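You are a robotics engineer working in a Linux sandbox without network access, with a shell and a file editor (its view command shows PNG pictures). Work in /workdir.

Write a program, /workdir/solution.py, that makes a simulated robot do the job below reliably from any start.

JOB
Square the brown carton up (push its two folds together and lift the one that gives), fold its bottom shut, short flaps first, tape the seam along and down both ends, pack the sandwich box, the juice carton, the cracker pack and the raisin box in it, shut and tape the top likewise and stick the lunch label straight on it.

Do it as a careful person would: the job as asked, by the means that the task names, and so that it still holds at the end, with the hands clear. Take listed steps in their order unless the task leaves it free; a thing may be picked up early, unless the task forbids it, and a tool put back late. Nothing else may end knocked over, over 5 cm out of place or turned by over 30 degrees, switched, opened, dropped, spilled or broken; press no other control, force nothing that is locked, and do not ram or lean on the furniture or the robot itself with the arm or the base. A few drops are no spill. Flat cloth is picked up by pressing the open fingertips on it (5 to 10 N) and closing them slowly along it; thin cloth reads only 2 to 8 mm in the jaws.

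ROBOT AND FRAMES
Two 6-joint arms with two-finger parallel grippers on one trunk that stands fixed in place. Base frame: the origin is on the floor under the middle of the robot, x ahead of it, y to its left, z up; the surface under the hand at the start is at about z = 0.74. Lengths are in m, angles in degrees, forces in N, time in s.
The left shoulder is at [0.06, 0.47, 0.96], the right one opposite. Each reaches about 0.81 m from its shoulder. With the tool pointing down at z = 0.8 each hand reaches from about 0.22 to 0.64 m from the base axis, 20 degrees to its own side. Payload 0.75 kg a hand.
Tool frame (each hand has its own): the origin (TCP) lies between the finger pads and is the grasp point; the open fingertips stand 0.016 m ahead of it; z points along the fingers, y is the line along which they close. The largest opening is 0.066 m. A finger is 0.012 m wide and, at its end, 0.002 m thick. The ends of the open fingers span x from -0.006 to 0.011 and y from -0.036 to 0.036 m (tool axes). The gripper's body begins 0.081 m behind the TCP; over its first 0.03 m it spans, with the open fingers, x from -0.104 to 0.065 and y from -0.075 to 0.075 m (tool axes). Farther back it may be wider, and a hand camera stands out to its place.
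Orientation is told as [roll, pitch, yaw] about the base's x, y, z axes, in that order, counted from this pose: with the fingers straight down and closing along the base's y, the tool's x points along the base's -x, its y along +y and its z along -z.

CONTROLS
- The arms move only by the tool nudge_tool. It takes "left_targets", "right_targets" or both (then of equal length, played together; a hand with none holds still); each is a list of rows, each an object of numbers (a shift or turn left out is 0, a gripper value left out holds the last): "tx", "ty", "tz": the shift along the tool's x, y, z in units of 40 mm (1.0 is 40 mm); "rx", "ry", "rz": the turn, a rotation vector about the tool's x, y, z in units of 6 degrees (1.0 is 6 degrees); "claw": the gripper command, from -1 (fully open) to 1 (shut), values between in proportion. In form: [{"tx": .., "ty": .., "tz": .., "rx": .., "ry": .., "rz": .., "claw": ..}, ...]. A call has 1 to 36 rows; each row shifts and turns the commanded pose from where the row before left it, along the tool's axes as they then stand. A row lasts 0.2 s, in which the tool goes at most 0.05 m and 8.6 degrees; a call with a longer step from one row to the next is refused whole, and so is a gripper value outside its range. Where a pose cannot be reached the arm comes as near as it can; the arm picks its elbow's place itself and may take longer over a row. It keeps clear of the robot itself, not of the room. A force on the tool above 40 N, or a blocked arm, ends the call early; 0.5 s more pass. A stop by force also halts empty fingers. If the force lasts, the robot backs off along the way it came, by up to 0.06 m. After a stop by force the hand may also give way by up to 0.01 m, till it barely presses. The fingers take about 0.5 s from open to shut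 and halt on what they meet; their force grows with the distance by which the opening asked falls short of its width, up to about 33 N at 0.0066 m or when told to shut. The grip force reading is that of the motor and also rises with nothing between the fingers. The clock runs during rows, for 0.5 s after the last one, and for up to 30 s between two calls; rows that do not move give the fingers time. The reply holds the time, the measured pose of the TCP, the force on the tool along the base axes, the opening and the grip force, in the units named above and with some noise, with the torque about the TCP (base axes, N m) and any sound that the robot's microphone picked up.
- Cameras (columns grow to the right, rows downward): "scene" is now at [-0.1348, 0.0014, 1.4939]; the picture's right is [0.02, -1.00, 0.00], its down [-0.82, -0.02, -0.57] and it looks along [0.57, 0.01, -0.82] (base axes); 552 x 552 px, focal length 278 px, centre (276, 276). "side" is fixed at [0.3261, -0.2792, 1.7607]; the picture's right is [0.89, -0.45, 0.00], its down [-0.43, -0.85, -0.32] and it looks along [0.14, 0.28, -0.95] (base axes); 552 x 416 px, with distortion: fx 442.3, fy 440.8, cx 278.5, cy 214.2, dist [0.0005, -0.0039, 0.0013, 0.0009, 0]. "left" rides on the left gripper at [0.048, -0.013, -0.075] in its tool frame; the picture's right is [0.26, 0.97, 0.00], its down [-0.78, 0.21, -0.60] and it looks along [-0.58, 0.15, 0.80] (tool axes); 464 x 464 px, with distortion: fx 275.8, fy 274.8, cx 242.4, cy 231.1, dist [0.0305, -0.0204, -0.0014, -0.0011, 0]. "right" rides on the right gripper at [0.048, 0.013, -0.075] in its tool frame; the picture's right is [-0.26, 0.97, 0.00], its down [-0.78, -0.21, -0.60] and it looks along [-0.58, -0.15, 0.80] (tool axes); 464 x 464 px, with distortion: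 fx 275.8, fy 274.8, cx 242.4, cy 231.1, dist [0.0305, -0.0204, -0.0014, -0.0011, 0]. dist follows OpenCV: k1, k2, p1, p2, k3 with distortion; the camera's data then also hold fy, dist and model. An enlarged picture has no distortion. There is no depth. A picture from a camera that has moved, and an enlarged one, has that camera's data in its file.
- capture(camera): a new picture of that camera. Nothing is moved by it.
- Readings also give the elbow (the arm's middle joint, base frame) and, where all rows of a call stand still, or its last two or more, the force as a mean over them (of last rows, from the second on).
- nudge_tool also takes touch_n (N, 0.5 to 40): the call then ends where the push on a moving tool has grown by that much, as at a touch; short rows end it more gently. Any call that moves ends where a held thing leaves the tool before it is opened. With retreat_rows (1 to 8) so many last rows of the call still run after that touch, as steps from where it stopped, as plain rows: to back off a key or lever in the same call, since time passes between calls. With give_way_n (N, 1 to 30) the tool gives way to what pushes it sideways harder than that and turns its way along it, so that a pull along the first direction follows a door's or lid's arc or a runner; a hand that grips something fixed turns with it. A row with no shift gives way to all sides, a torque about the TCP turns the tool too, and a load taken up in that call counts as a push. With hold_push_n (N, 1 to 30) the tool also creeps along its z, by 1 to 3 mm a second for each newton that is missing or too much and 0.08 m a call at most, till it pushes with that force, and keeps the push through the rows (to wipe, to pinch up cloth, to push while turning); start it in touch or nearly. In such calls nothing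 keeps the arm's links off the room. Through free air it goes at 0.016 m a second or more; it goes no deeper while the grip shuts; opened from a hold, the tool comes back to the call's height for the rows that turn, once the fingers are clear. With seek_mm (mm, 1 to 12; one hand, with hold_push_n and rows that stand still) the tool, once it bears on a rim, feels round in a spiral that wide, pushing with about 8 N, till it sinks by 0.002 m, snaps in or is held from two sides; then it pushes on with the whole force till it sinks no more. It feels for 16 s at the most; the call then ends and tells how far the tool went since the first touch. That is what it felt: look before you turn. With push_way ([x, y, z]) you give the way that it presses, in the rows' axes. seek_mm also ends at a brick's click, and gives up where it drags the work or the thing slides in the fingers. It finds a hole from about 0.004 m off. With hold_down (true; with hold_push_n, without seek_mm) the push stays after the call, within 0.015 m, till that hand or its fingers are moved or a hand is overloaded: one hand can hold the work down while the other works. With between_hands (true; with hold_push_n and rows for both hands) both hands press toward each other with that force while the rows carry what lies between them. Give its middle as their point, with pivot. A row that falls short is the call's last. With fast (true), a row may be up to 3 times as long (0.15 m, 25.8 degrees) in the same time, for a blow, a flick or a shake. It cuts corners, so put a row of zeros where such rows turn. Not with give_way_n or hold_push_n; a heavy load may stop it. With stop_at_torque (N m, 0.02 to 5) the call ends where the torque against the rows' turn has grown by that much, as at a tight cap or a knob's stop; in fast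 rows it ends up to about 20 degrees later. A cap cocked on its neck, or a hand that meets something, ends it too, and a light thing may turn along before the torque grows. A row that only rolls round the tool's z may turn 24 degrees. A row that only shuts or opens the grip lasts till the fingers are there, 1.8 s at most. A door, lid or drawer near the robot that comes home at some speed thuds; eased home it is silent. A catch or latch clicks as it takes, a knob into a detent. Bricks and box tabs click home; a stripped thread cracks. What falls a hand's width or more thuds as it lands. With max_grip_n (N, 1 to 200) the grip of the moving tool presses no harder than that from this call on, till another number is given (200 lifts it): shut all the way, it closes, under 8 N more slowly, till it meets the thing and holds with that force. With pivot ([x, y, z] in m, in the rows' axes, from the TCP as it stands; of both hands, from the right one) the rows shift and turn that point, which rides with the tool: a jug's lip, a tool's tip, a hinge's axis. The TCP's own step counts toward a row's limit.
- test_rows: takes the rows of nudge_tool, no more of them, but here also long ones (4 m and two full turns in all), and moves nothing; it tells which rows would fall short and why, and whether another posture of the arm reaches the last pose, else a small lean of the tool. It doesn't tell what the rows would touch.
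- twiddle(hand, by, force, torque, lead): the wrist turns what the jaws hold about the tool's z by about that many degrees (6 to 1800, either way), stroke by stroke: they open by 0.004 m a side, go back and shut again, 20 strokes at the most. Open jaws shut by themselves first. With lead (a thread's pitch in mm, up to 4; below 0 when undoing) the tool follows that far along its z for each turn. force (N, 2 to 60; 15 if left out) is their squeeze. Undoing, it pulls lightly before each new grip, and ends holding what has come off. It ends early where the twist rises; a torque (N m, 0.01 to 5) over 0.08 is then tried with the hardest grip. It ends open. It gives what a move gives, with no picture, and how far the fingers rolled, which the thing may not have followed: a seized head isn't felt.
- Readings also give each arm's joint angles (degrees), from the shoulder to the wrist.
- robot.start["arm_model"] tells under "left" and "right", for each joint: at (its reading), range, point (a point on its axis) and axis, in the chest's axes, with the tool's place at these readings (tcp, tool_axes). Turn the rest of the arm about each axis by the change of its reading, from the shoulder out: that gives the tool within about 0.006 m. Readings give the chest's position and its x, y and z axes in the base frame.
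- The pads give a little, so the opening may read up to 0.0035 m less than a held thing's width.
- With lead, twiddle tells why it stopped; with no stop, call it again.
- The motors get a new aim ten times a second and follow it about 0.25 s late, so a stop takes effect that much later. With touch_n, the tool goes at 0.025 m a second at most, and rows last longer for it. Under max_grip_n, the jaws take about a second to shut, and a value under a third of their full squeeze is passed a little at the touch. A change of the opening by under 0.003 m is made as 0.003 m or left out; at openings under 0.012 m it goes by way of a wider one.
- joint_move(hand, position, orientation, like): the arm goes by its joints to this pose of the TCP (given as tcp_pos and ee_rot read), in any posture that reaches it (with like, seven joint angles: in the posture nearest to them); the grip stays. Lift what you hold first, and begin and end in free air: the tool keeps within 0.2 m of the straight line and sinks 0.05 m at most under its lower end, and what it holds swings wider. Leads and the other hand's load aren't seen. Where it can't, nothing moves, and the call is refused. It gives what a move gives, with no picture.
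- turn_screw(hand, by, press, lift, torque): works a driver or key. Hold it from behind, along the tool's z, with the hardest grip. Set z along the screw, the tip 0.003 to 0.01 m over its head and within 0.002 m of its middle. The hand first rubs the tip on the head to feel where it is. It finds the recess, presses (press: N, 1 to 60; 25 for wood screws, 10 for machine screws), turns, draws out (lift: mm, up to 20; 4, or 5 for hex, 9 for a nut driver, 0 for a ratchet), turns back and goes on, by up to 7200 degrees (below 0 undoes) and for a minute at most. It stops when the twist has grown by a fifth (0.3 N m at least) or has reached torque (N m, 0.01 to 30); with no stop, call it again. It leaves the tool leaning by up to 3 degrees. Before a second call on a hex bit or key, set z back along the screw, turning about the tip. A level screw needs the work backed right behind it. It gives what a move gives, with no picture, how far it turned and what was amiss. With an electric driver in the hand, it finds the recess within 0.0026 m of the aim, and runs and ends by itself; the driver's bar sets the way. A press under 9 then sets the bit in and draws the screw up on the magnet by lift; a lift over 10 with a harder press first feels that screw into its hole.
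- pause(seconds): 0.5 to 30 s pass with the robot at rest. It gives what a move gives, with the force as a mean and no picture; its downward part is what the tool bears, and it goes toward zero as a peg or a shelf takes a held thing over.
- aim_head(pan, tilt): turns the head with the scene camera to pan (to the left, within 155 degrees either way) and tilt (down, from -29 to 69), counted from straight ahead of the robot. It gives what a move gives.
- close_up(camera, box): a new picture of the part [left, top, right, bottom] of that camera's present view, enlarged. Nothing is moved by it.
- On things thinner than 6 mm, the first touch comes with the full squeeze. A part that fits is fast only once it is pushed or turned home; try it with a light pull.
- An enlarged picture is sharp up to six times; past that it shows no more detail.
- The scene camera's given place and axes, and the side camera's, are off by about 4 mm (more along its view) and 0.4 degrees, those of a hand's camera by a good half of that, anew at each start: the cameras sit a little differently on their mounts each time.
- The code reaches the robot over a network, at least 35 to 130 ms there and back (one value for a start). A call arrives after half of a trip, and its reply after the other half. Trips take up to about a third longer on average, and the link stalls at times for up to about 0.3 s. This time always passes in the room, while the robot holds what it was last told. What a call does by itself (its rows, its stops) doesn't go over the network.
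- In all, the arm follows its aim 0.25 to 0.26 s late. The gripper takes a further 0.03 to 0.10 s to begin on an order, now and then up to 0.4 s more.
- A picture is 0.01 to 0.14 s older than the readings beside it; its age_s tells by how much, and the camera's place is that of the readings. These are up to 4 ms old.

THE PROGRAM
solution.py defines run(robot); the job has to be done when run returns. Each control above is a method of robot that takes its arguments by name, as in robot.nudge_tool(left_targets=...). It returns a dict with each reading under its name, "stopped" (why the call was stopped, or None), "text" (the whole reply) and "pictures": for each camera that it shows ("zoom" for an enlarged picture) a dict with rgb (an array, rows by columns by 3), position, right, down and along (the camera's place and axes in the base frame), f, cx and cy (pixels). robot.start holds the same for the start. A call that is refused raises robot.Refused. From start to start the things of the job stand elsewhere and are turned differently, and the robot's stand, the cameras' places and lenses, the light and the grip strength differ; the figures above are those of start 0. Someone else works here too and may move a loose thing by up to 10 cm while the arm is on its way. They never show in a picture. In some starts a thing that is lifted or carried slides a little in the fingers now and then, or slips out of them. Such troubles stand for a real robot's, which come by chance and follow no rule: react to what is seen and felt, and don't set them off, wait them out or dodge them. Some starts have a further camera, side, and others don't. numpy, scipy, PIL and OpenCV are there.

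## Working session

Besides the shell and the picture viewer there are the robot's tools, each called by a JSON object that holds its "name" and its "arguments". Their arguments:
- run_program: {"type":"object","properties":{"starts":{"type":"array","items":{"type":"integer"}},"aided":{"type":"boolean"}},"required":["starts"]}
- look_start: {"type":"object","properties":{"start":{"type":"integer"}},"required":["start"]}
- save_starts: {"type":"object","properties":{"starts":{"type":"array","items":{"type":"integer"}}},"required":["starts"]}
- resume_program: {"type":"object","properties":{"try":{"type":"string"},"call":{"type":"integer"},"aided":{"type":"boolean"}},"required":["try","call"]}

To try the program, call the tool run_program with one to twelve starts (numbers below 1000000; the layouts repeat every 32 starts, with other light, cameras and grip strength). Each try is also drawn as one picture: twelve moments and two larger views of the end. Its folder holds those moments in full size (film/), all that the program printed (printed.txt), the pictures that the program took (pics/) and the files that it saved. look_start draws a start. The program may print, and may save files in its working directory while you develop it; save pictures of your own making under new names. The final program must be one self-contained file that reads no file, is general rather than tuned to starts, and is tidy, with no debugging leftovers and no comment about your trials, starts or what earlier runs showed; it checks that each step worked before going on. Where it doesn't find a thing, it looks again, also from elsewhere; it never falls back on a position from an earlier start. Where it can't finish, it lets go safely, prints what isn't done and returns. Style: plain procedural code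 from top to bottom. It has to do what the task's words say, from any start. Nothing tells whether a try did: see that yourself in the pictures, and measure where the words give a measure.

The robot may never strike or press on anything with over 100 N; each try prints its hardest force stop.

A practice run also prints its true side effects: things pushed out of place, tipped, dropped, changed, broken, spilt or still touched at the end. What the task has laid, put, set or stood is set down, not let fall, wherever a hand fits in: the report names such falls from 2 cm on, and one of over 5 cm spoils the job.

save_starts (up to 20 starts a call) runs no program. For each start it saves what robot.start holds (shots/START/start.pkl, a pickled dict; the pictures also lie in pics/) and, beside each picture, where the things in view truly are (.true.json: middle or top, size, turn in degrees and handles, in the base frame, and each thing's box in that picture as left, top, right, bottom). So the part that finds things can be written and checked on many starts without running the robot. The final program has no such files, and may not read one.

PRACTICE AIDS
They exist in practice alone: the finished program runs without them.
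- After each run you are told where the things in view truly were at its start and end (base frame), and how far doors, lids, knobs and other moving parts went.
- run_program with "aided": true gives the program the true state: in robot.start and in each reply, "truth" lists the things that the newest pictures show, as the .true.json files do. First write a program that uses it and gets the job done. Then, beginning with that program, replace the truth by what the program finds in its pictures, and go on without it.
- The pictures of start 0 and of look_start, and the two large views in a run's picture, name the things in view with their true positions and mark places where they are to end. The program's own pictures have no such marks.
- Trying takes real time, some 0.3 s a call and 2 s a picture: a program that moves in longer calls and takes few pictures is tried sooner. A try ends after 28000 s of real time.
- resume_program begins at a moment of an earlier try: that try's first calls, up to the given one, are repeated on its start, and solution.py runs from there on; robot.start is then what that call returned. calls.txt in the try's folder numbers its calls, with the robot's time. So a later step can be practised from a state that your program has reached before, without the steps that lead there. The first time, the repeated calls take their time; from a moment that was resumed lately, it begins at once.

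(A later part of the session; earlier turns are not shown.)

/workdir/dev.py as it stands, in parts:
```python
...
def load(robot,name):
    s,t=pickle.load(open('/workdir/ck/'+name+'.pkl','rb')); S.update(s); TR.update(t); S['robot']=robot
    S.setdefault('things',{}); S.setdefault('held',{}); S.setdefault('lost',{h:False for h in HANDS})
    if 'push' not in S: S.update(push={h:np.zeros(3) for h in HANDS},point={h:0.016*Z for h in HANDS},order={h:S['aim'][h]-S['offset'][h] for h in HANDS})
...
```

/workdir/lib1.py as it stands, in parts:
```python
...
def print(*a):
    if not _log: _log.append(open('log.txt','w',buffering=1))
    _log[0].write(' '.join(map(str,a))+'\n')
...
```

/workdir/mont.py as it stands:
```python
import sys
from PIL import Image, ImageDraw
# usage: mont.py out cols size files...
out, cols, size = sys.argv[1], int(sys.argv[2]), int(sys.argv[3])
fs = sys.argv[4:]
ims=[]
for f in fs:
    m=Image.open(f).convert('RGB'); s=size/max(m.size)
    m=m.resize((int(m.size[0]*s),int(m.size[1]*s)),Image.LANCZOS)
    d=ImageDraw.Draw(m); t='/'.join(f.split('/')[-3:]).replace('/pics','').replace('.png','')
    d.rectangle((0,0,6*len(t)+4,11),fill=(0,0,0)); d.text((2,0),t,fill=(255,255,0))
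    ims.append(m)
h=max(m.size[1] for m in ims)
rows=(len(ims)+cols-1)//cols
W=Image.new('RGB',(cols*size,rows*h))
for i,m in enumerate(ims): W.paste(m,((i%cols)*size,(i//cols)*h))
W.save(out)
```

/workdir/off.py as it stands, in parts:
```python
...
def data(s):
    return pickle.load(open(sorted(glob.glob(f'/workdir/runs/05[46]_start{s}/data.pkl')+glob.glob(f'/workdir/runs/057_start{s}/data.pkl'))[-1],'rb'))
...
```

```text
truly, at the end (base frame, m): sandwich box middle [0.474, 0.171, 0.764], turned -177.0 degrees; brown carton inside top [0.353, -0.039, 0.818], turned -67.0 degrees; juice carton middle [0.47, 0.248, 0.763], turned -177.0 degrees; cracker pack middle [0.466, 0.321, 0.758], turned -177.0 degrees; raisin box middle [0.463, 0.391, 0.755], turned -177.0 degrees; lunch label middle [0.47, -0.383, 0.815], turned -74.0 degrees; red tape gun middle [0.295, -0.451, 0.769], turned -91.0 degrees; label feeder middle [0.495, -0.376, 0.777], turned -74.0 degrees; brown carton back bottom flap middle [0.371, -0.195, 0.751], turned to 0.0 degrees (shut 90.0, open 0.0); lunch tray middle [0.469, 0.278, 0.745], turned -177.0 degrees
truly, parts that move: brown carton left bottom flap turns from 90 (shut) to 0 (open) degrees: 0 at the start, 0 to 0 on the way, 0 at the end; brown carton front bottom flap turns from 90 (shut) to 0 (open) degrees: 0 at the start, 0 to 0 on the way, 0 at the end; brown carton left top flap turns from 90 (shut) to 0 (open) degrees: 0 at the start, 0 to 0 on the way, 0 at the end; brown carton left wall turns from 90 (shut) to 0 (open) degrees: 2 at the start, 2 to 2 on the way, 2 at the end; brown carton back bottom flap turns from 90 (shut) to 0 (open) degrees: 0 at the start, 0 to 0 on the way, 0 at the end; brown carton front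 top flap turns from 90 (shut) to 0 (open) degrees: 0 at the start, 0 to 0 on the way, 0 at the end; brown carton back wall turns from 90 (shut) to 0 (open) degrees: 178 at the start, 178 to 178 on the way, 178 at the end; brown carton back top flap turns from 90 (shut) to 0 (open) degrees: 0 at the start, 0 to 0 on the way, 0 at the end

start 8: the program ran to its end; ended at 171 s after 95 calls; force stops 0; side effects: none; picture: runs/056_start8/film.png
truly, at the start (base frame, m): brown carton middle [0.461, 0.026, 0.742], turned -108.0 degrees; sandwich box middle [0.569, 0.283, 0.764], turned -89.0 degrees; brown carton inside top [0.419, 0.039, 0.818], turned -108.0 degrees; juice carton middle [0.491, 0.281, 0.763], turned -89.0 degrees; cracker pack middle [0.418, 0.279, 0.758], turned -89.0 degrees; raisin box middle [0.348, 0.277, 0.755], turned -89.0 degrees; lunch label middle [0.522, -0.372, 0.815], turned -72.0 degrees; brown carton back bottom flap middle [0.331, -0.09, 0.751], turned to 0.0 degrees (shut 90.0, open 0.0); brown carton back wall middle [0.416, -0.117, 0.751], turned to 178.0 degrees (shut 90.0, open 0.0); lunch tray middle [0.461, 0.28, 0.745], turned -89.0 degrees; brown carton left bottom flap middle [0.39, 0.08, 0.748], turned to 0.0 degrees (shut 90.0, open 0.0); brown carton front bottom flap middle [0.377, 0.053, 0.742], turned to 0.0 degrees (shut 90.0, open 0.0); brown carton back top flap middle [0.501, -0.144, 0.751], turned to 0.0 degrees (shut 90.0, open 0.0); brown carton left wall middle [0.471, 0.054, 0.748], turned to 2.0 degrees (shut 90.0, open 0.0); brown carton front top flap middle [0.546, -0.001, 0.742], turned to 0.0 degrees (shut 90.0, open 0.0); brown carton left top flap middle [0.552, 0.029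, 0.748], turned to 0.0 degrees (shut 90.0, open 0.0)
truly, at the end (base frame, m): sandwich box middle [0.569, 0.283, 0.764], turned -89.0 degrees; brown carton inside top [0.419, 0.039, 0.818], turned -108.0 degrees; juice carton middle [0.491, 0.281, 0.763], turned -89.0 degrees; cracker pack middle [0.418, 0.279, 0.758], turned -89.0 degrees; raisin box middle [0.348, 0.277, 0.755], turned -89.0 degrees; lunch label middle [0.522, -0.372, 0.815], turned -72.0 degrees; red tape gun middle [0.358, -0.421, 0.769], turned -82.0 degrees; lunch tray middle [0.461, 0.28, 0.745], turned -89.0 degrees
truly, parts that move: brown carton back bottom flap turns from 90 (shut) to 0 (open) degrees: 0 at the start, 0 to 0 on the way, 0 at the end; brown carton back wall turns from 90 (shut) to 0 (open) degrees: 178 at the start, 178 to 178 on the way, 178 at the end; brown carton left bottom flap turns from 90 (shut) to 0 (open) degrees: 0 at the start, 0 to 0 on the way, 0 at the end; brown carton front bottom flap turns from 90 (shut) to 0 (open) degrees: 0 at the start, 0 to 0 on the way, 0 at the end; brown carton back top flap turns from 90 (shut) to 0 (open) degrees: 0 at the start, 0 to 0 on the way, 0 at the end; brown carton left wall turns from 90 (shut) to 0 (open) degrees: 2 at the start, 2 to 2 on the way, 2 at the end; brown carton front top flap turns from 90 (shut) to 0 (open) degrees: 0 at the start, 0 to 0 on the way, 0 at the end; brown carton left top flap turns from 90 (shut) to 0 (open) degrees: 0 at the start, 0 to 0 on the way, 0 at the end

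start 9: the program ran to its end; ended at 169 s after 95 calls; force stops 0; side effects: none; picture: runs/056_start9/film.png
truly, at the start (base frame, m): brown carton middle [0.429, -0.022, 0.742], turned -103.0 degrees; sandwich box middle [0.486, 0.204, 0.764], turned 170.0 degrees; brown carton inside top [0.386, -0.012, 0.819], turned -103.0 degrees; juice carton middle [0.499, 0.281, 0.763], turned 170.0 degrees; cracker pack middle [0.511, 0.353, 0.758], turned 170.0 degrees; raisin box middle [0.523, 0.422, 0.755], turned 170.0 degrees; lunch label middle [0.54, -0.328, 0.815], turned -90.0 degrees; lunch tray middle [0.504, 0.311, 0.745], turned 170.0 degrees; brown carton back bottom flap middle [0.308, -0.147, 0.751], turned to 0.0 degrees (shut 90.0, open 0.0); brown carton front bottom flap middle [0.343, -0.002, 0.742], turned to 0.0 degrees (shut 90.0, open 0.0); brown carton left bottom flap middle [0.353, 0.027, 0.749], turned to 0.0 degrees (shut 90.0, open 0.0); brown carton back wall middle [0.395, -0.168, 0.751], turned to 178.0 degrees (shut 90.0, open 0.0); brown carton left wall middle [0.436, 0.007, 0.749], turned to 2.0 degrees (shut 90.0, open 0.0); brown carton back top flap middle [0.481, -0.188, 0.751], turned to 0.0 degrees (shut 90.0, open 0.0); brown carton left top flap middle [0.519, -0.012, 0.749], turned to 0.0 degrees (shut 90.0, open 0.0); brown carton front top flap middle [0.516, -0.043, 0.742], turned to 0.0 degrees (shut 90.0, open 0.0)
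truly, at the end (base frame, m): sandwich box middle [0.486, 0.204, 0.764], turned 170.0 degrees; brown carton inside top [0.386, -0.012, 0.819], turned -103.0 degrees; juice carton middle [0.499, 0.281, 0.763], turned 170.0 degrees; cracker pack middle [0.511, 0.353, 0.758], turned 170.0 degrees; raisin box middle [0.523, 0.422, 0.755], turned 170.0 degrees; lunch label middle [0.54, -0.328, 0.815], turned -90.0 degrees; red tape gun middle [0.395, -0.404, 0.769], turned -89.0 degrees; brown carton back bottom flap middle [0.308, -0.147, 0.751], turned to 0.0 degrees (shut 90.0, open 0.0); brown carton back wall middle [0.395, -0.168, 0.751], turned to 178.0 degrees (shut 90.0, open 0.0); lunch tray middle [0.504, 0.311, 0.745], turned 170.0 degrees
truly, parts that move: brown carton back bottom flap turns from 90 (shut) to 0 (open) degrees: 0 at the start, 0 to 0 on the way, 0 at the end; brown carton front bottom flap turns from 90 (shut) to 0 (open) degrees: 0 at the start, 0 to 0 on the way, 0 at the end; brown carton left bottom flap turns from 90 (shut) to 0 (open) degrees: 0 at the start, 0 to 0 on the way, 0 at the end; brown carton back wall turns from 90 (shut) to 0 (open) degrees: 178 at the start, 178 to 178 on the way, 178 at the end; brown carton left wall turns from 90 (shut) to 0 (open) degrees: 2 at the start, 2 to 2 on the way, 2 at the end; brown carton back top flap turns from 90 (shut) to 0 (open) degrees: 0 at the start, 0 to 0 on the way, 0 at the end; brown carton left top flap turns from 90 (shut) to 0 (open) degrees: 0 at the start, 0 to 0 on the way, 0 at the end; brown carton front top flap turns from 90 (shut) to 0 (open) degrees: 0 at the start, 0 to 0 on the way, 0 at the end

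start 10: the program ran to its end; ended at 155 s after 86 calls; force stops 1, the hardest at 40 N; side effects: none; picture: runs/056_start10/film.png
truly, at the start (base frame, m): brown carton middle [0.498, -0.055, 0.742], turned -73.0 degrees; sandwich box middle [0.57, 0.378, 0.764], turned 2.0 degrees; brown carton inside top [0.456, -0.069, 0.818], turned -73.0 degrees; juice carton middle [0.572, 0.301, 0.763], turned 2.0 degrees; cracker pack middle [0.574, 0.228, 0.758], turned 2.0 degrees; raisin box middle [0.576, 0.158, 0.755], turned 2.0 degrees; lunch label middle [0.612, -0.365, 0.815], turned -85.0 degrees; brown carton left bottom flap middle [0.408, -0.052, 0.748], turned to 0.0 degrees (shut 90.0, open 0.0); brown carton front bottom flap middle [0.413, -0.082, 0.742], turned to 0.0 degrees (shut 90.0, open 0.0); brown carton back bottom flap middle [0.458, -0.225, 0.751], turned to 0.0 degrees (shut 90.0, open 0.0); brown carton left wall middle [0.489, -0.027, 0.748], turned to 2.0 degrees (shut 90.0, open 0.0); brown carton back wall middle [0.542, -0.199, 0.751], turned to 178.0 degrees (shut 90.0, open 0.0); brown carton left top flap middle [0.571, -0.002, 0.748], turned to 0.0 degrees (shut 90.0, open 0.0); brown carton front top flap middle [0.583, -0.029, 0.742], turned to 0.0 degrees (shut 90.0, open 0.0); brown carton back top flap middle [0.627, -0.173, 0.751], turned to 0.0 degrees (shut 90.0, open 0.0); lunch tray middle [0.573, 0.271, 0.745], turned 2.0 degrees
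truly, at the end (base frame, m): sandwich box middle [0.57, 0.378, 0.764], turned 2.0 degrees; brown carton inside top [0.456, -0.069, 0.818], turned -73.0 degrees; juice carton middle [0.572, 0.301, 0.763], turned 2.0 degrees; cracker pack middle [0.574, 0.228, 0.758], turned 2.0 degrees; raisin box middle [0.576, 0.158, 0.755], turned 2.0 degrees; lunch label middle [0.612, -0.365, 0.815], turned -85.0 degrees; red tape gun middle [0.434, -0.46, 0.769], turned -89.0 degrees; brown carton right bottom flap middle [0.47, -0.252, 0.744], turned to -0.0 degrees (shut 90.0, open 0.0); brown carton back bottom flap middle [0.458, -0.225, 0.751], turned to 0.0 degrees (shut 90.0, open 0.0); label feeder middle [0.638, -0.363, 0.777], turned -85.0 degrees; brown carton back wall middle [0.542, -0.199, 0.751], turned to 178.0 degrees (shut 90.0, open 0.0); brown carton back top flap middle [0.627, -0.173, 0.751], turned to 0.0 degrees (shut 90.0, open 0.0); brown carton front bottom flap middle [0.413, -0.082, 0.742], turned to 0.0 degrees (shut 90.0, open 0.0); cane basket middle [0.695, -0.628, 0.76], turned -90.0 degrees; brown carton left bottom flap middle [0.408, -0.052, 0.748], turned to 0.0 degrees (shut 90.0, open 0.0); red napkin middle [0.723, -0.645, 0.765], its own corners [[0.67, -0.553, 0.746], [0.67, -0.698, 0.747], [0.749, -0.738, 0.789], [0.784, -0.557, 0.746]], 35% lying open
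truly, parts that move: brown carton left bottom flap turns from 90 (shut) to 0 (open) degrees: 0 at the start, 0 to 0 on the way, 0 at the end; brown carton front bottom flap turns from 90 (shut) to 0 (open) degrees: 0 at the start, 0 to 0 on the way, 0 at the end; brown carton back bottom flap turns from 90 (shut) to 0 (open) degrees: 0 at the start, 0 to 0 on the way, 0 at the end; brown carton left wall turns from 90 (shut) to 0 (open) degrees: 2 at the start, 2 to 2 on the way, 2 at the end; brown carton back wall turns from 90 (shut) to 0 (open) degrees: 178 at the start, 178 to 178 on the way, 178 at the end; brown carton left top flap turns from 90 (shut) to 0 (open) degrees: 0 at the start, 0 to 0 on the way, 0 at the end; brown carton front top flap turns from 90 (shut) to 0 (open) degrees: 0 at the start, 0 to 0 on the way, 0 at the end; brown carton back top flap turns from 90 (shut) to 0 (open) degrees: 0 at the start, 0 to 0 on the way, 0 at the end

start 11: the program ran to its end; ended at 146 s after 80 calls; force stops 1, the hardest at 40 N; side effects: none; picture: runs/056_start11/film.png
truly, at the start (base frame, m): brown carton middle [0.324, 0.022, 0.742], turned -114.0 degrees; sandwich box middle [0.465, 0.264, 0.764], turned -91.0 degrees; brown carton inside top [0.283, 0.04, 0.818], turned -114.0 degrees; juice carton middle [0.387, 0.266, 0.763], turned -91.0 degrees; cracker pack middle [0.314, 0.267, 0.758], turned -91.0 degrees; raisin box middle [0.244, 0.268, 0.755], turned -91.0 degrees; lunch label middle [0.43, -0.331, 0.815], turned -66.0 degrees; brown carton left wall middle [0.336, 0.049, 0.748], turned to 2.0 degrees (shut 90.0, open 0.0); brown carton left top flap middle [0.414, 0.014, 0.748], turned to 0.0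 degrees (shut 90.0, open 0.0); brown carton front top flap middle [0.405, -0.015, 0.742], turned to 0.0 degrees (shut 90.0, open 0.0); brown carton back wall middle [0.262, -0.114, 0.751], turned to 178.0 degrees (shut 90.0, open 0.0); lunch tray middle [0.357, 0.266, 0.745], turned -91.0 degrees; brown carton back top flap middle [0.343, -0.151, 0.751], turned to 0.0 degrees (shut 90.0, open 0.0); brown carton left bottom flap middle [0.259, 0.085, 0.748], turned to 0.0 degrees (shut 90.0, open 0.0); brown carton front bottom flap middle [0.243, 0.059, 0.742], turned to 0.0 degrees (shut 90.0, open 0.0); brown carton back bottom flap middle [0.181, -0.078, 0.751], turned to 0.0 degrees (shut 90.0, open 0.0)
truly, at the end (base frame, m): sandwich box middle [0.465, 0.264, 0.764], turned -91.0 degrees; brown carton inside top [0.283, 0.04, 0.818], turned -114.0 degrees; juice carton middle [0.387, 0.266, 0.763], turned -91.0 degrees; cracker pack middle [0.314, 0.267, 0.758], turned -91.0 degrees; raisin box middle [0.244, 0.268, 0.755], turned -91.0 degrees; lunch label middle [0.43, -0.331, 0.815], turned -66.0 degrees; red tape gun middle [0.253, -0.418, 0.769], turned -91.0 degrees; brown carton right top flap middle [0.327, -0.177, 0.744], turned to -0.0 degrees (shut 90.0, open 0.0); brown carton right wall middle [0.249, -0.142, 0.744], turned to 2.0 degrees (shut 90.0, open 0.0); label feeder middle [0.454, -0.32, 0.777], turned -66.0 degrees; brown carton back top flap middle [0.343, -0.151, 0.751], turned to 0.0 degrees (shut 90.0, open 0.0); brown carton back wall middle [0.262, -0.114, 0.751], turned to 178.0 degrees (shut 90.0, open 0.0); brown carton right bottom flap middle [0.172, -0.107, 0.744], turned to -0.0 degrees (shut 90.0, open 0.0); brown carton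 back bottom flap middle [0.181, -0.078, 0.751], turned to 0.0 degrees (shut 90.0, open 0.0); cane basket middle [0.495, -0.578, 0.76], turned -90.0 degrees; red napkin middle [0.523, -0.595, 0.765], its own corners [[0.47, -0.503, 0.746], [0.47, -0.648, 0.747], [0.55, -0.687, 0.789], [0.584, -0.507, 0.746]], 35% lying open
truly, parts that move: brown carton left wall turns from 90 (shut) to 0 (open) degrees: 2 at the start, 2 to 2 on the way, 2 at the end; brown carton left top flap turns from 90 (shut) to 0 (open) degrees: 0 at the start, 0 to 0 on the way, 0 at the end; brown carton front top flap turns from 90 (shut) to 0 (open) degrees: 0 at the start, 0 to 0 on the way, 0 at the end; brown carton back wall turns from 90 (shut) to 0 (open) degrees: 178 at the start, 178 to 178 on the way, 178 at the end; brown carton back top flap turns from 90 (shut) to 0 (open) degrees: 0 at the start, 0 to 0 on the way, 0 at the end; brown carton left bottom flap turns from 90 (shut) to 0 (open) degrees: 0 at the start, 0 to 0 on the way, 0 at the end; brown carton front bottom flap turns from 90 (shut) to 0 (open) degrees: 0 at the start, 0 to 0 on the way, 0 at the end; brown carton back bottom flap turns from 90 (shut) to 0 (open) degrees: 0 at the start, 0 to 0 on the way, 0 at the end

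start 14: the program ran to its end; ended at 152 s after 80 calls; force stops 1, the hardest at 40 N; side effects: none; picture: runs/056_start14/film.png
truly, at the start (base frame, m): brown carton middle [0.386, -0.039, 0.742], turned -112.0 degrees; sandwich box middle [0.42, 0.177, 0.764], turned -167.0 degrees; brown carton inside top [0.345, -0.022, 0.818], turned -112.0 degrees; juice carton middle [0.402, 0.253, 0.763], turned -167.0 degrees; cracker pack middle [0.385, 0.324, 0.758], turned -167.0 degrees; raisin box middle [0.369, 0.392, 0.755], turned -167.0 degrees; lunch label middle [0.409, -0.391, 0.815], turned -68.0 degrees; lunch tray middle [0.395, 0.282, 0.745], turned -166.0 degrees; brown carton left bottom flap middle [0.318, 0.021, 0.748], turned to 0.0 degrees (shut 90.0, open 0.0); brown carton left wall middle [0.397, -0.011, 0.748], turned to 2.0 degrees (shut 90.0, open 0.0); brown carton front bottom flap middle [0.304, -0.006, 0.742], turned to 0.0 degrees (shut 90.0, open 0.0); brown carton back bottom flap middle [0.248, -0.145, 0.751], turned to 0.0 degrees (shut 90.0, open 0.0); brown carton back wall middle [0.33, -0.178, 0.751], turned to 178.0 degrees (shut 90.0, open 0.0); brown carton left top flap middle [0.476, -0.043, 0.748], turned to 0.0 degrees (shut 90.0, open 0.0); brown carton front top flap middle [0.468, -0.072, 0.742], turned to 0.0 degrees (shut 90.0, open 0.0); brown carton back top flap middle [0.412, -0.211, 0.751], turned to 0.0 degrees (shut 90.0, open 0.0)
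truly, at the end (base frame, m): sandwich box middle [0.42, 0.177, 0.764], turned -167.0 degrees; brown carton inside top [0.345, -0.022, 0.818], turned -112.0 degrees; juice carton middle [0.402, 0.253, 0.763], turned -167.0 degrees; cracker pack middle [0.385, 0.324, 0.758], turned -167.0 degrees; raisin box middle [0.369, 0.392, 0.755], turned -167.0 degrees; lunch label middle [0.409, -0.391, 0.815], turned -68.0 degrees; red tape gun middle [0.258, -0.474, 0.769], turned -93.0 degrees; label feeder middle [0.433, -0.381, 0.777], turned -68.0 degrees; brown carton right wall middle [0.319, -0.206, 0.744], turned to 2.0 degrees (shut 90.0, open 0.0); brown carton right top flap middle [0.397, -0.238, 0.744], turned to -0.0 degrees (shut 90.0, open 0.0); brown carton right bottom flap middle [0.24, -0.174, 0.744], turned to -0.0 degrees (shut 90.0, open 0.0); brown carton back wall middle [0.33, -0.178, 0.751], turned to 178.0 degrees (shut 90.0, open 0.0); brown carton back top flap middle [0.412, -0.211, 0.751], turned to 0.0 degrees (shut 90.0, open 0.0); brown carton back bottom flap middle [0.248, -0.145, 0.751], turned to 0.0 degrees (shut 90.0, open 0.0); cane basket middle [0.495, -0.628, 0.76], turned -90.0 degrees; red napkin middle [0.523, -0.645, 0.765], its own corners [[0.47, -0.553, 0.746], [0.47, -0.698, 0.747], [0.55, -0.737, 0.789], [0.584, -0.557, 0.746]], 35% lying open
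truly, parts that move: brown carton left bottom flap turns from 90 (shut) to 0 (open) degrees: 0 at the start, 0 to 0 on the way, 0 at the end; brown carton left wall turns from 90 (shut) to 0 (open) degrees: 2 at the start, 2 to 2 on the way, 2 at the end; brown carton front bottom flap turns from 90 (shut) to 0 (open) degrees: 0 at the start, 0 to 0 on the way, 0 at the end; brown carton back bottom flap turns from 90 (shut) to 0 (open) degrees: 0 at the start, 0 to 0 on the way, 0 at the end; brown carton back wall turns from 90 (shut) to 0 (open) degrees: 178 at the start, 178 to 178 on the way, 178 at the end; brown carton left top flap turns from 90 (shut) to 0 (open) degrees: 0 at the start, 0 to 0 on the way, 0 at the end; brown carton front top flap turns from 90 (shut) to 0 (open) degrees: 0 at the start, 0 to 0 on the way, 0 at the end; brown carton back top flap turns from 90 (shut) to 0 (open) degrees: 0 at the start, 0 to 0 on the way, 0 at the end
```

```bash
cd /workdir; for d in runs/056*; do echo $d; grep -v -e calibrated -e clock -e ' c\[' $d/log.txt | cut -c1-150 | tail -6; done
```

```text
runs/056_start1
[78] [0.301, -0.322, 0.769] [ 0.301 -0.322  0.769]
[84] alpha [-1. -2.  1.] [ 0.0527 -0.0229  0.0242]
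[86] held a {'centre': [0.232, -0.249, 1.06], 'yaw': -133.0, 'tilt': 88} [ 0.053  -0.0209  0.0255] 0.0192
[88] held b {'centre': [0.341, -0.198, 1.087], 'yaw': -135.0, 'tilt': 87} [ 0.052  -0.0195  0.0263] 0.0192
[95] [0.3, -0.329, 0.769] [ 0.301 -0.322  0.769] -92.0 174.9
runs/056_start10
    play(orders, grip or {}, options)
    ~~~~^^^^^^^^^^^^^^^^^^^^^^^^^^^^^
  File "solution.py", line 333, in play
    raise stop(reply["stopped"] or "out of reach")
<run_path>.Trouble: a hand was stopped: stopped in row 11 (right hand): the force on the tool passed its limit at 40 N (the readin

runs/056_start11
    play(orders, grip or {}, options)
    ~~~~^^^^^^^^^^^^^^^^^^^^^^^^^^^^^
  File "solution.py", line 333, in play
    raise stop(reply["stopped"] or "out of reach")
<run_path>.Trouble: a hand was stopped: stopped in row 7 (right hand): the force on the tool passed its limit at 40 N (the reading

runs/056_start14
    play(orders, grip or {}, options)
    ~~~~^^^^^^^^^^^^^^^^^^^^^^^^^^^^^
  File "solution.py", line 333, in play
    raise stop(reply["stopped"] or "out of reach")
<run_path>.Trouble: a hand was stopped: stopped in row 7 (right hand): the force on the tool passed its limit at 40 N (the reading

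runs/056_start3
[78] [0.284, -0.297, 0.769] [ 0.284 -0.297  0.769]
[84] alpha [ 5. -1. -0.] [ 0.0556 -0.0188  0.0234]
[86] held a {'centre': [0.229, -0.25, 1.06], 'yaw': -129.0, 'tilt': 88} [ 0.0556 -0.0187  0.0224] 0.0194
[88] held b {'centre': [0.338, -0.203, 1.087], 'yaw': -133.0, 'tilt': 88} [ 0.0555 -0.0192  0.0234] 0.0194
[95] [0.278, -0.305, 0.769] [ 0.284 -0.297  0.769] -94.0 176.7
runs/056_start34
[78] [0.267, -0.415, 0.769] [ 0.267 -0.415  0.769]
[84] alpha [22.  2. -1.] [ 0.0526 -0.0126  0.0236]
[86] held a {'centre': [0.219, -0.243, 1.062], 'yaw': 166.0, 'tilt': 90} [ 0.0532 -0.0078  0.0239] 0.0209
[88] held b {'centre': [0.329, -0.196, 1.088], 'yaw': 179.0, 'tilt': 89} [ 0.0533 -0.0086  0.0245] 0.0209
[95] [0.26, -0.423, 0.769] [ 0.267 -0.415  0.769] -79.0 177.7
runs/056_start4
[78] [0.314, -0.306, 0.769] [ 0.314 -0.306  0.769]
[84] alpha [-0. -3.  0.] [ 0.0551 -0.0174  0.0228]
[86] held a {'centre': [0.227, -0.25, 1.058], 'yaw': -130.0, 'tilt': 87} [ 0.0567 -0.0171  0.0243] 0.0191
[88] held b {'centre': [0.334, -0.199, 1.085], 'yaw': -131.0, 'tilt': 87} [ 0.0556 -0.0159  0.0241] 0.0191
[95] [0.308, -0.313, 0.769] [ 0.314 -0.306  0.769] -104.0 167.2
runs/056_start5
[76] [0.263, -0.446, 0.769] [ 0.263 -0.446  0.769]
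[82] alpha [15. -1.  1.] [ 0.0575 -0.0258  0.0205]
[84] held a {'centre': [0.233, -0.253, 1.06], 'yaw': -136.0, 'tilt': 88} [ 0.0552 -0.0232  0.0222] 0.019
[86] held b {'centre': [0.341, -0.205, 1.085], 'yaw': -135.0, 'tilt': 87} [ 0.0551 -0.0237  0.0244] 0.019
[90] STOP stopped in row 1 (right hand): the force on the tool passed its limit at 67 N (the readings are from after the stop); the commande
[93] [0.261, -0.455, 0.769] [ 0.263 -0.446  0.769] -91.0 190.1
runs/056_start6
[78] [0.406, -0.473, 0.769] [ 0.406 -0.473  0.769]
[84] alpha [-2.  0.  1.] [ 0.0469 -0.0202  0.0281]
[86] held a {'centre': [0.229, -0.244, 1.061], 'yaw': -12.0, 'tilt': 90} [ 0.0517 -0.0172  0.0281] 0.0214
[88] held b {'centre': [0.339, -0.196, 1.086], 'yaw': -67.0, 'tilt': 90} [ 0.0509 -0.0164  0.0281] 0.0214
[95] [0.402, -0.474, 0.769] [ 0.406 -0.473  0.769] -81.0 170.9
runs/056_start7
[78] [0.293, -0.439, 0.769] [ 0.293 -0.439  0.769]
[84] alpha [-0. -2.  0.] [ 0.051  -0.0282  0.0241]
[86] held a {'centre': [0.23, -0.252, 1.054], 'yaw': -147.0, 'tilt': 85} [ 0.0588 -0.0199  0.0265] 0.0182
[88] held b {'centre': [0.337, -0.201, 1.081], 'yaw': -147.0, 'tilt': 85} [ 0.0575 -0.0183  0.0275] 0.0182
[95] [0.295, -0.451, 0.769] [ 0.293 -0.439  0.769] -91.0 167.6
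runs/056_start8
[78] [0.363, -0.413, 0.769] [ 0.363 -0.413  0.769]
[84] alpha [-0. -2.  0.] [ 0.0529 -0.0148  0.0247]
[86] held a {'centre': [0.226, -0.251, 1.056], 'yaw': -128.0, 'tilt': 88} [ 0.056  -0.0162  0.024 ] 0.0194
[88] held b {'centre': [0.333, -0.203, 1.086], 'yaw': -124.0, 'tilt': 87} [ 0.0558 -0.0166  0.0234] 0.0194
[95] [0.358, -0.421, 0.769] [ 0.363 -0.413  0.769] -82.0 170.5
runs/056_start9
[78] [0.393, -0.402, 0.769] [ 0.393 -0.402  0.769]
[84] alpha [-4.  0.  5.] [ 0.0462 -0.0259  0.0263]
[86] held a {'centre': [0.236, -0.243, 1.064], 'yaw': -28.0, 'tilt': 89} [ 0.0466 -0.022   0.0295] 0.0209
[88] held b {'centre': [0.346, -0.194, 1.089], 'yaw': -40.0, 'tilt': 89} [ 0.046  -0.0216  0.0295] 0.0209
[95] [0.395, -0.404, 0.769] [ 0.393 -0.402  0.769] -89.0 168.7
```

```bash
cd /workdir
for s in 10 11 14; do echo == $s; grep -E "STOP|label|line [0-9]+, in (main|take|lay|approach|travel)|alpha|^\[[0-9]+\] \[" runs/056_start$s/log.txt | cut -c1-260; tail -3 runs/056_start$s/calls.txt | cut -c1-120; done; python3 - <<'E'
import pickle,numpy as np
for s,ns in ((5,range(86,92)),(10,range(82,87)),(11,range(75,81)),(14,range(75,81))):
    print('start',s)
    for n,sent,r in pickle.load(open(f'/workdir/runs/056_start{s}/rec.pkl','rb')):
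        if n in ns: print(n,r['right_tcp_pos'],np.delete(r['right_joint angles'],2).round(),r['right_ft_force'],(r['stopped'] or '')[:300])
E
```

```text
== 10
[73] [0.435, -0.459, 0.769] [ 0.435 -0.459  0.769]
[79] alpha [ -1. -44.  -0.] [-0.0115 -0.0125  0.2347]
[86] STOP stopped in row 11 (right hand): the force on the tool passed its limit at 40 N (the readings are from after the stop); the command
  File "solution.py", line 877, in lay_gun
84 149.7 s nudge_tool
85 152.1 s nudge_tool
86 154.7 s nudge_tool
== 11
[78] [0.253, -0.418, 0.769] [ 0.253 -0.418  0.769]
[80] STOP stopped in row 7 (right hand): the force on the tool passed its limit at 40 N (the readings are from after the stop); the commande
[80] y", line 1091, in main
    take_gun(G); look(G[0]+0.2*Z,0.25,full=False); note('alpha',rotvec(HELD[1].T@held_now()[1]).round(),held_now()[0])
  File "solution.py", line 865, in take_gun
78 142.5 s capture
79 143.4 s nudge_tool
80 145.9 s nudge_tool
== 14
[78] [0.258, -0.474, 0.769] [ 0.258 -0.474  0.769]
[80] STOP stopped in row 7 (right hand): the force on the tool passed its limit at 40 N (the readings are from after the stop); the commande
[80] y", line 1091, in main
    take_gun(G); look(G[0]+0.2*Z,0.25,full=False); note('alpha',rotvec(HELD[1].T@held_now()[1]).round(),held_now()[0])
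  File "solution.py", line 865, in take_gun
78 148.5 s capture
79 149.5 s nudge_tool
80 151.7 s nudge_tool
start 5
87 [0.2559, -0.4565, 0.9932] [  5. -23. 127.  -1.  86. -82.] [1.5, 0.2, -1.5] 
88 [0.2543, -0.4439, 0.8962] [  8. -15. 140.  -0.  64. -80.] [0.3, -0.8, 0.8] 
89 [0.2519, -0.3955, 0.7561] [ 19.  15. 145.   5.  29. -73.] [-1.8, -1.9, 20.1] 
90 [0.2424, -0.395, 0.759] [ 19.  14. 146.   6.  31. -73.] [1.4, 0.9, 1.4] stopped in row 1 (right hand): the force on the tool passed its limit at 67 N (the readings are from after the stop); the commanded pose is now the measured one
91 [0.2505, -0.3957, 0.8585] [ 19.  -7. 141.   3.  55. -70.] [-0.1, 1.0, -6.1] 
start 10
82 [0.3292, -0.1774, 1.1408] [ 41. -18. 104.  17.  52. -27.] [-4.0, -3.3, -3.0] 
84 [0.4139, -0.4753, 0.9992] [  1.   0. 101.  -3.  79. -88.] [-7.2, 0.0, -2.2] 
85 [0.4152, -0.4606, 0.9002] [  3.   8. 112.  -3.  61. -86.] [0.5, -0.3, 3.4] 
86 [0.4122, -0.4185, 0.8023] [  9.  20. 118.  -3.  44. -80.] [-1.4, -0.2, 0.7] stopped in row 11 (right hand): the force on the tool passed its limit at 40 N (the readings are from after the stop); the commanded pose is now the measured one
start 11
75 [0.2338, -0.3673, 0.8386] [ 24.   0. 140.   9.  55. -71.] [-5.5, -2.4, 0.7] 
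77 [0.2349, -0.3674, 0.789] [ 24.  10. 142.  10.  44. -74.] [2.0, 0.0, 3.7] 
79 [0.2348, -0.3667, 0.8389] [ 24.  -0. 140.   8.  55. -71.] [-1.1, -0.6, -5.3] 
80 [0.2339, -0.3669, 0.7655] [ 24.  15. 142.  11.  38. -75.] [-0.5, 1.0, 6.2] stopped in row 7 (right hand): the force on the tool passed its limit at 40 N (the readings are from after the stop); the commanded pose is now the measured one
start 14
75 [0.2362, -0.4252, 0.8401] [ 12.  -4. 144.   2.  54. -78.] [1.4, 1.5, 3.0] 
77 [0.237, -0.4261, 0.7903] [ 12.   6. 146.   3.  41. -78.] [3.1, -0.6, 3.6] 
79 [0.2376, -0.4259, 0.8396] [ 12.  -4. 144.   2.  53. -78.] [-1.2, 1.4, -6.0] 
80 [0.2364, -0.425, 0.7638] [ 12.  13. 147.   4.  34. -79.] [-2.6, -0.8, 2.0] stopped in row 7 (right hand): the force on the tool passed its limit at 40 N (the readings are from after the stop); the commanded pose is now the measured one
```

```bash
cd /workdir && python3 - <<'E'
import pickle,numpy as np
for s,ns in ((10,range(69,82)),(6,range(76,85))):
    print('start',s)
    for n,sent,r in pickle.load(open(f'/workdir/runs/056_start{s}/rec.pkl','rb')):
        if n in ns: print(n,r['right_tcp_pos'],r['right_gripper_width'],r['right_gripper_force'],r['right_ft_force'],(r['stopped'] or '')[:100])
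E
grep -v -e calibrated runs/056_start10/log.txt | head -12 | cut -c1-200; ls runs/056_start10/pics/*.png | tail -5;  python3 mont.py v/a.png 3 400 $(ls runs/056_start10/pics/*.png | tail -5 | head -3)
```

```text
start 10
69 [0.3454, -0.3854, 1.0891] 0.066 0.1 [2.3, -0.4, -4.3] 
70 [0.4112, -0.413, 0.8375] 0.066 0.1 [-5.8, -0.5, 2.0] 
72 [0.411, -0.4127, 0.7877] 0.066 0.1 [2.1, 0.4, 4.0] 
74 [0.4126, -0.4135, 0.8368] 0.066 0.1 [0.8, 0.7, -5.8] 
75 [0.4124, -0.4133, 0.7602] 0.0654 0.0 [-2.2, 0.1, 12.6] 
76 [0.4147, -0.4132, 0.7601] 0.0384 12.6 [-1.8, 0.4, 11.1] 
77 [0.4153, -0.4766, 1.0011] 0.0 9.2 [1.8, -0.5, -5.8] 
78 [0.4154, -0.4765, 1.0016] 0.0 9.3 [1.7, -1.1, -5.1] 
80 [0.2226, -0.2282, 1.1122] 0.0 8.8 [4.2, 3.5, 4.0] 
start 6
77 [0.3798, -0.4238, 0.79] 0.0661 0.1 [1.8, -0.6, 3.8] 
79 [0.379, -0.4236, 0.8405] 0.0661 0.0 [-0.9, 0.6, -5.7] 
80 [0.3779, -0.424, 0.7601] 0.0661 0.1 [2.1, -0.1, 3.6] 
81 [0.3768, -0.4243, 0.7586] 0.022 12.8 [3.2, -0.5, 4.5] 
82 [0.3896, -0.4832, 0.9978] 0.0218 15.1 [1.0, -1.1, -9.4] 
83 [0.39, -0.483, 0.9997] 0.0214 32.4 [0.6, -1.0, -9.2] 
[44] clock 90.7
[62] raisin box the left hand cannot reach [0.591 0.159 0.768]
[73] [0.435, -0.459, 0.769] [ 0.435 -0.459  0.769]
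[79]  c[0.498, -0.055, 0.742] y-73.0 t0 rw=2
[79] alpha [ -1. -44.  -0.] [-0.0115 -0.0125  0.2347]
[81] held a {'centre': [0.434, -0.46, 0.769], 'yaw': -89.0, 'tilt': 0} [ 0.3404 -0.2919  0.1498] 0.0
[83] held b {'centre': [0.434, -0.46, 0.769], 'yaw': -89.0, 'tilt': 0} [ 0.4165 -0.2244  0.113 ] 0.0
[86] STOP stopped in row 11 (right hand): the force on the tool passed its limit at 40 N (the readings are from after the stop); the command
[86] ght'); keep('gun after',raw_head_picture(G[0],0.19)); note(TR['red tape gun']['centre'],G[0],TR['red tape gun']['yaw'],S['reading']['clock'])
    ~~~~~~~^^^
  File "solution.py", line 877, in lay_gun
    go("right", way[3:], speed=0.07)
runs/056_start10/pics/087_right.png
runs/056_start10/pics/089_right.png
runs/056_start10/pics/097_zoom.png
runs/056_start10/pics/099_zoom.png
runs/056_start10/pics/101_zoom.png
```

View /workdir/v/a.png

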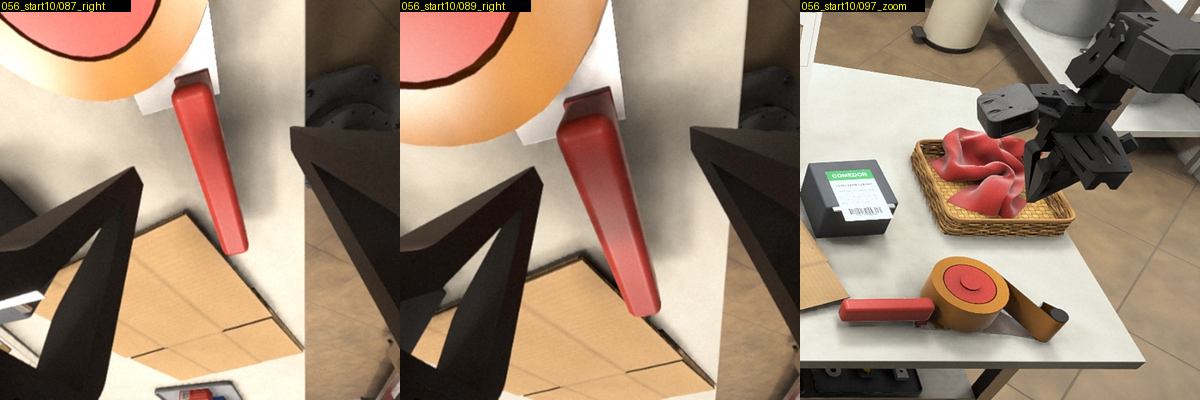

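```bash
cd /workdir
cat pk.py
```

```text
exec(open('src/00_base.py').read())
import itertools
def boxpts(x0,x1,y0,y1,z0,z1,n=6):
    return np.array(list(itertools.product(np.linspace(x0,x1,n),np.linspace(y0,y1,n),np.linspace(z0,z1,3))))/1000
d405=np.array([[x,y,z] for y in np.linspace(-22,22,3) for x,z in [(-104+t*38,-96-t*18) for t in np.linspace(0,1,8)]+[(-113,-117),(-108,-106),(-75,-137),(-50,-135),(-35,-130)]])/1000
G=np.vstack([boxpts(-20,20,-76,76,-98,-74),boxpts(45,65,-24,-4,-90,-70,3),d405,boxpts(-25,25,-35,35,-200,-98,3),boxpts(-25,25,-35,35,-150,-120,3)])
def dist(P):  # clearance to the walls+flaps (carton frame, z above table)
    out=[]
    for ax,h,top,other in((0,0.105,0.178,0.079),(1,0.075,0.182,0.109)):
        a=np.abs(P[:,ax]); dz=np.maximum(P[:,2]-top,0); da=np.where(a<h,h-a,np.where(dz>0,np.maximum(a-h-0.004,0),h-a))
        out.append(np.where(dz>0,np.hypot(da,dz),da))
    return np.minimum(*out)
for name,(l,b,h),u0,base in(('sand',(0.125,0.052,0.04),0.05,0.008),('juice',(0.118,0.047,0.038),-0.05,0.008),('crack',(0.1,0.045,0.028),0,0.008),('rais',(0.062,0.042,0.022),0,0.036)):
    res=[]
    for lp,tilt,sg,off,w0 in itertools.product((0,5,10,15,20,25),(0,5,8,12,16,20),(14,17,20) if u0 else (0,),l/2-vec(0.014,0.02,0.026,0.032),(-0.03,-0.02,-0.012,-0.006,-0.003,0)):
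        Rp=ry(-np.sign(u0)*sg)@rx(-tilt); C=(CORN:=np.array(list(itertools.product((-b/2,b/2),(-l/2,l/2),(-h/2,h/2)))))@Rp.T
        cz=base-C[:,2].min(); fall=cz-base-h/2
        if fall>0.016: continue
        c=vec(u0,w0,cz); R=axes(-Z*cosd(lp)-Y*sind(lp),x=Y); p,R=tip_at(vec(0,-off,h/2-0.013),R)
        p,R=compose((c,Rp),(p,R)); P=np.vstack([G@R.T+p,C+c])
        m=min(dist(P+dz*Z).min() for dz in np.arange(0,0.12,0.01)); res.append((float(round(m*1000,1)),-round(fall*1000),lp,tilt,sg,float(round(off,3)),w0))
    res.sort(reverse=True); print(name); [print('  ',r) for r in res[:7]]
    print('   flat:',[r for r in res if r[3]==0][:2])
```

```bash
cd /workdir && sed -i 's/itertools.product((0,5,10,15,20,25),(0,5,8,12,16,20),(14,17,20) if u0 else (0,),l\/2-vec(0.014,0.02,0.026,0.032),(-0.03,-0.02,-0.012,-0.006,-0.003,0))/itertools.product((20,24,28),(0,4,8),(17,20) if u0 else (0,),l\/2-vec(0.014,0.02,0.026,0.032),(-0.03,-0.02,-0.012,-0.006,-0.003,0))/; s/,0.05,0.008/,0.056,0.008/; s/,-0.05,0.008/,-0.056,0.008/; s/res\[:7\]/res[:4]/' pk.py && python3 pk.py; grep -E "q0|^\[[0-9]+\] \[" runs/047_start13/log.txt | cut -c1-150 | tail -18
```

```text
sand
   (5.3, -16, 20, 8, 20, 0.048, 0)
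   (5.3, -16, 20, 8, 20, 0.048, -0.003)
   (4.8, -16, 20, 8, 20, 0.042, 0)
   (4.8, -16, 20, 8, 20, 0.042, -0.003)
   flat: [(1.3, -8, 28, 0, 20, 0.03, -0.003), (-0.7, -8, 28, 0, 20, 0.037, 0)]
juice
   (4.2, -14, 24, 8, 20, 0.045, 0)
   (4.2, -14, 24, 8, 20, 0.045, -0.003)
   (4.2, -14, 24, 8, 20, 0.045, -0.006)
   (4.0, -14, 24, 8, 20, 0.039, -0.003)
   flat: [(0.8, -7, 28, 0, 20, 0.033, 0), (0.8, -7, 28, 0, 20, 0.027, -0.006)]
crack
   (5.2, -7, 24, 8, 0, 0.036, -0.006)
   (5.0, -7, 24, 8, 0, 0.03, -0.012)
   (4.7, -7, 28, 8, 0, 0.036, -0.012)
   (4.3, -3, 28, 4, 0, 0.036, -0.006)
   flat: [(0.8, 0, 28, 0, 0, 0.03, -0.003), (-0.2, 0, 28, 0, 0, 0.036, 0)]
rais
   (13.3, -2, 24, 4, 0, 0.017, -0.03)
   (12.8, -4, 20, 8, 0, 0.017, -0.03)
   (11.4, -2, 20, 4, 0, 0.017, -0.03)
   (10.8, -2, 28, 4, 0, 0.017, -0.03)
   flat: [(10.2, 0, 28, 0, 0, 0.017, -0.03), (8.8, 0, 28, 0, 0, 0.011, -0.03)]
[260] 21 left q0 [ 81.  21. 119. -82.  57. 133.] q1 [ 54.  22.  97.  33.  46. 109.] minq5 46 minq3 89 jump 21
[275] 16 left q0 [-4. 26. 99.  1. 35. -1.] q1 [ -4.  33. 101.   1.  26.  -2.] minq5 26 minq3 99 jump 9
[282] 22 left q0 [ 62.  33.  59. -27.  75.  49.] q1 [ 62.  46.  74. -38.  58.  63.] minq5 58 minq3 59 jump 13
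[287] [ 0.0543 -0.0036  0.046 ] 20
[292] [ 0.0558 -0.0052  0.027 ] 0 -16.0
[292] 13 left q0 [  7.  26. 100.  -7.  33.  15.] q1 [  7.  33. 102.  -9.  24.  17.] minq5 24 minq3 100 jump 9
[299] 14 left q0 [ 62.  30.  65. -19.  59.  55.] q1 [ 61.  43.  81. -26.  26.  71.] minq5 26 minq3 65 jump 16
[304] [-0.0445 -0.0021  0.043 ] 21
[309] [-0.0461 -0.0036  0.026 ] 0 -10.0
[309] 24 left q0 [15. 32. 88. -5. 47. 21.] q1 [15. 39. 90. -6. 39. 22.] minq5 39 minq3 88 jump 8
[316] 23 left q0 [ 61.  32.  61. -22.  68.  51.] q1 [ 61.  45.  77. -30.  42.  66.] minq5 42 minq3 61 jump 14
[321] [ 0.4625 -0.0743  0.018 ] 0
[326] [ 0.4625 -0.0743  0.018 ] 0 3.0
[326] 24 left q0 [22. 39. 77. -2. 60. 26.] q1 [22. 45. 78. -3. 52. 27.] minq5 52 minq3 77 jump 8
[333] 22 left q0 [ 59.  38.  52. -12.  78.  45.] q1 [ 59.  46.  68. -15.  54.  51.] minq5 54 minq3 52 jump 11
[338] [ 0.006  -0.0165  0.056 ] 12
[343] [ 0.0058 -0.0197  0.015 ] 0 -13.0
```

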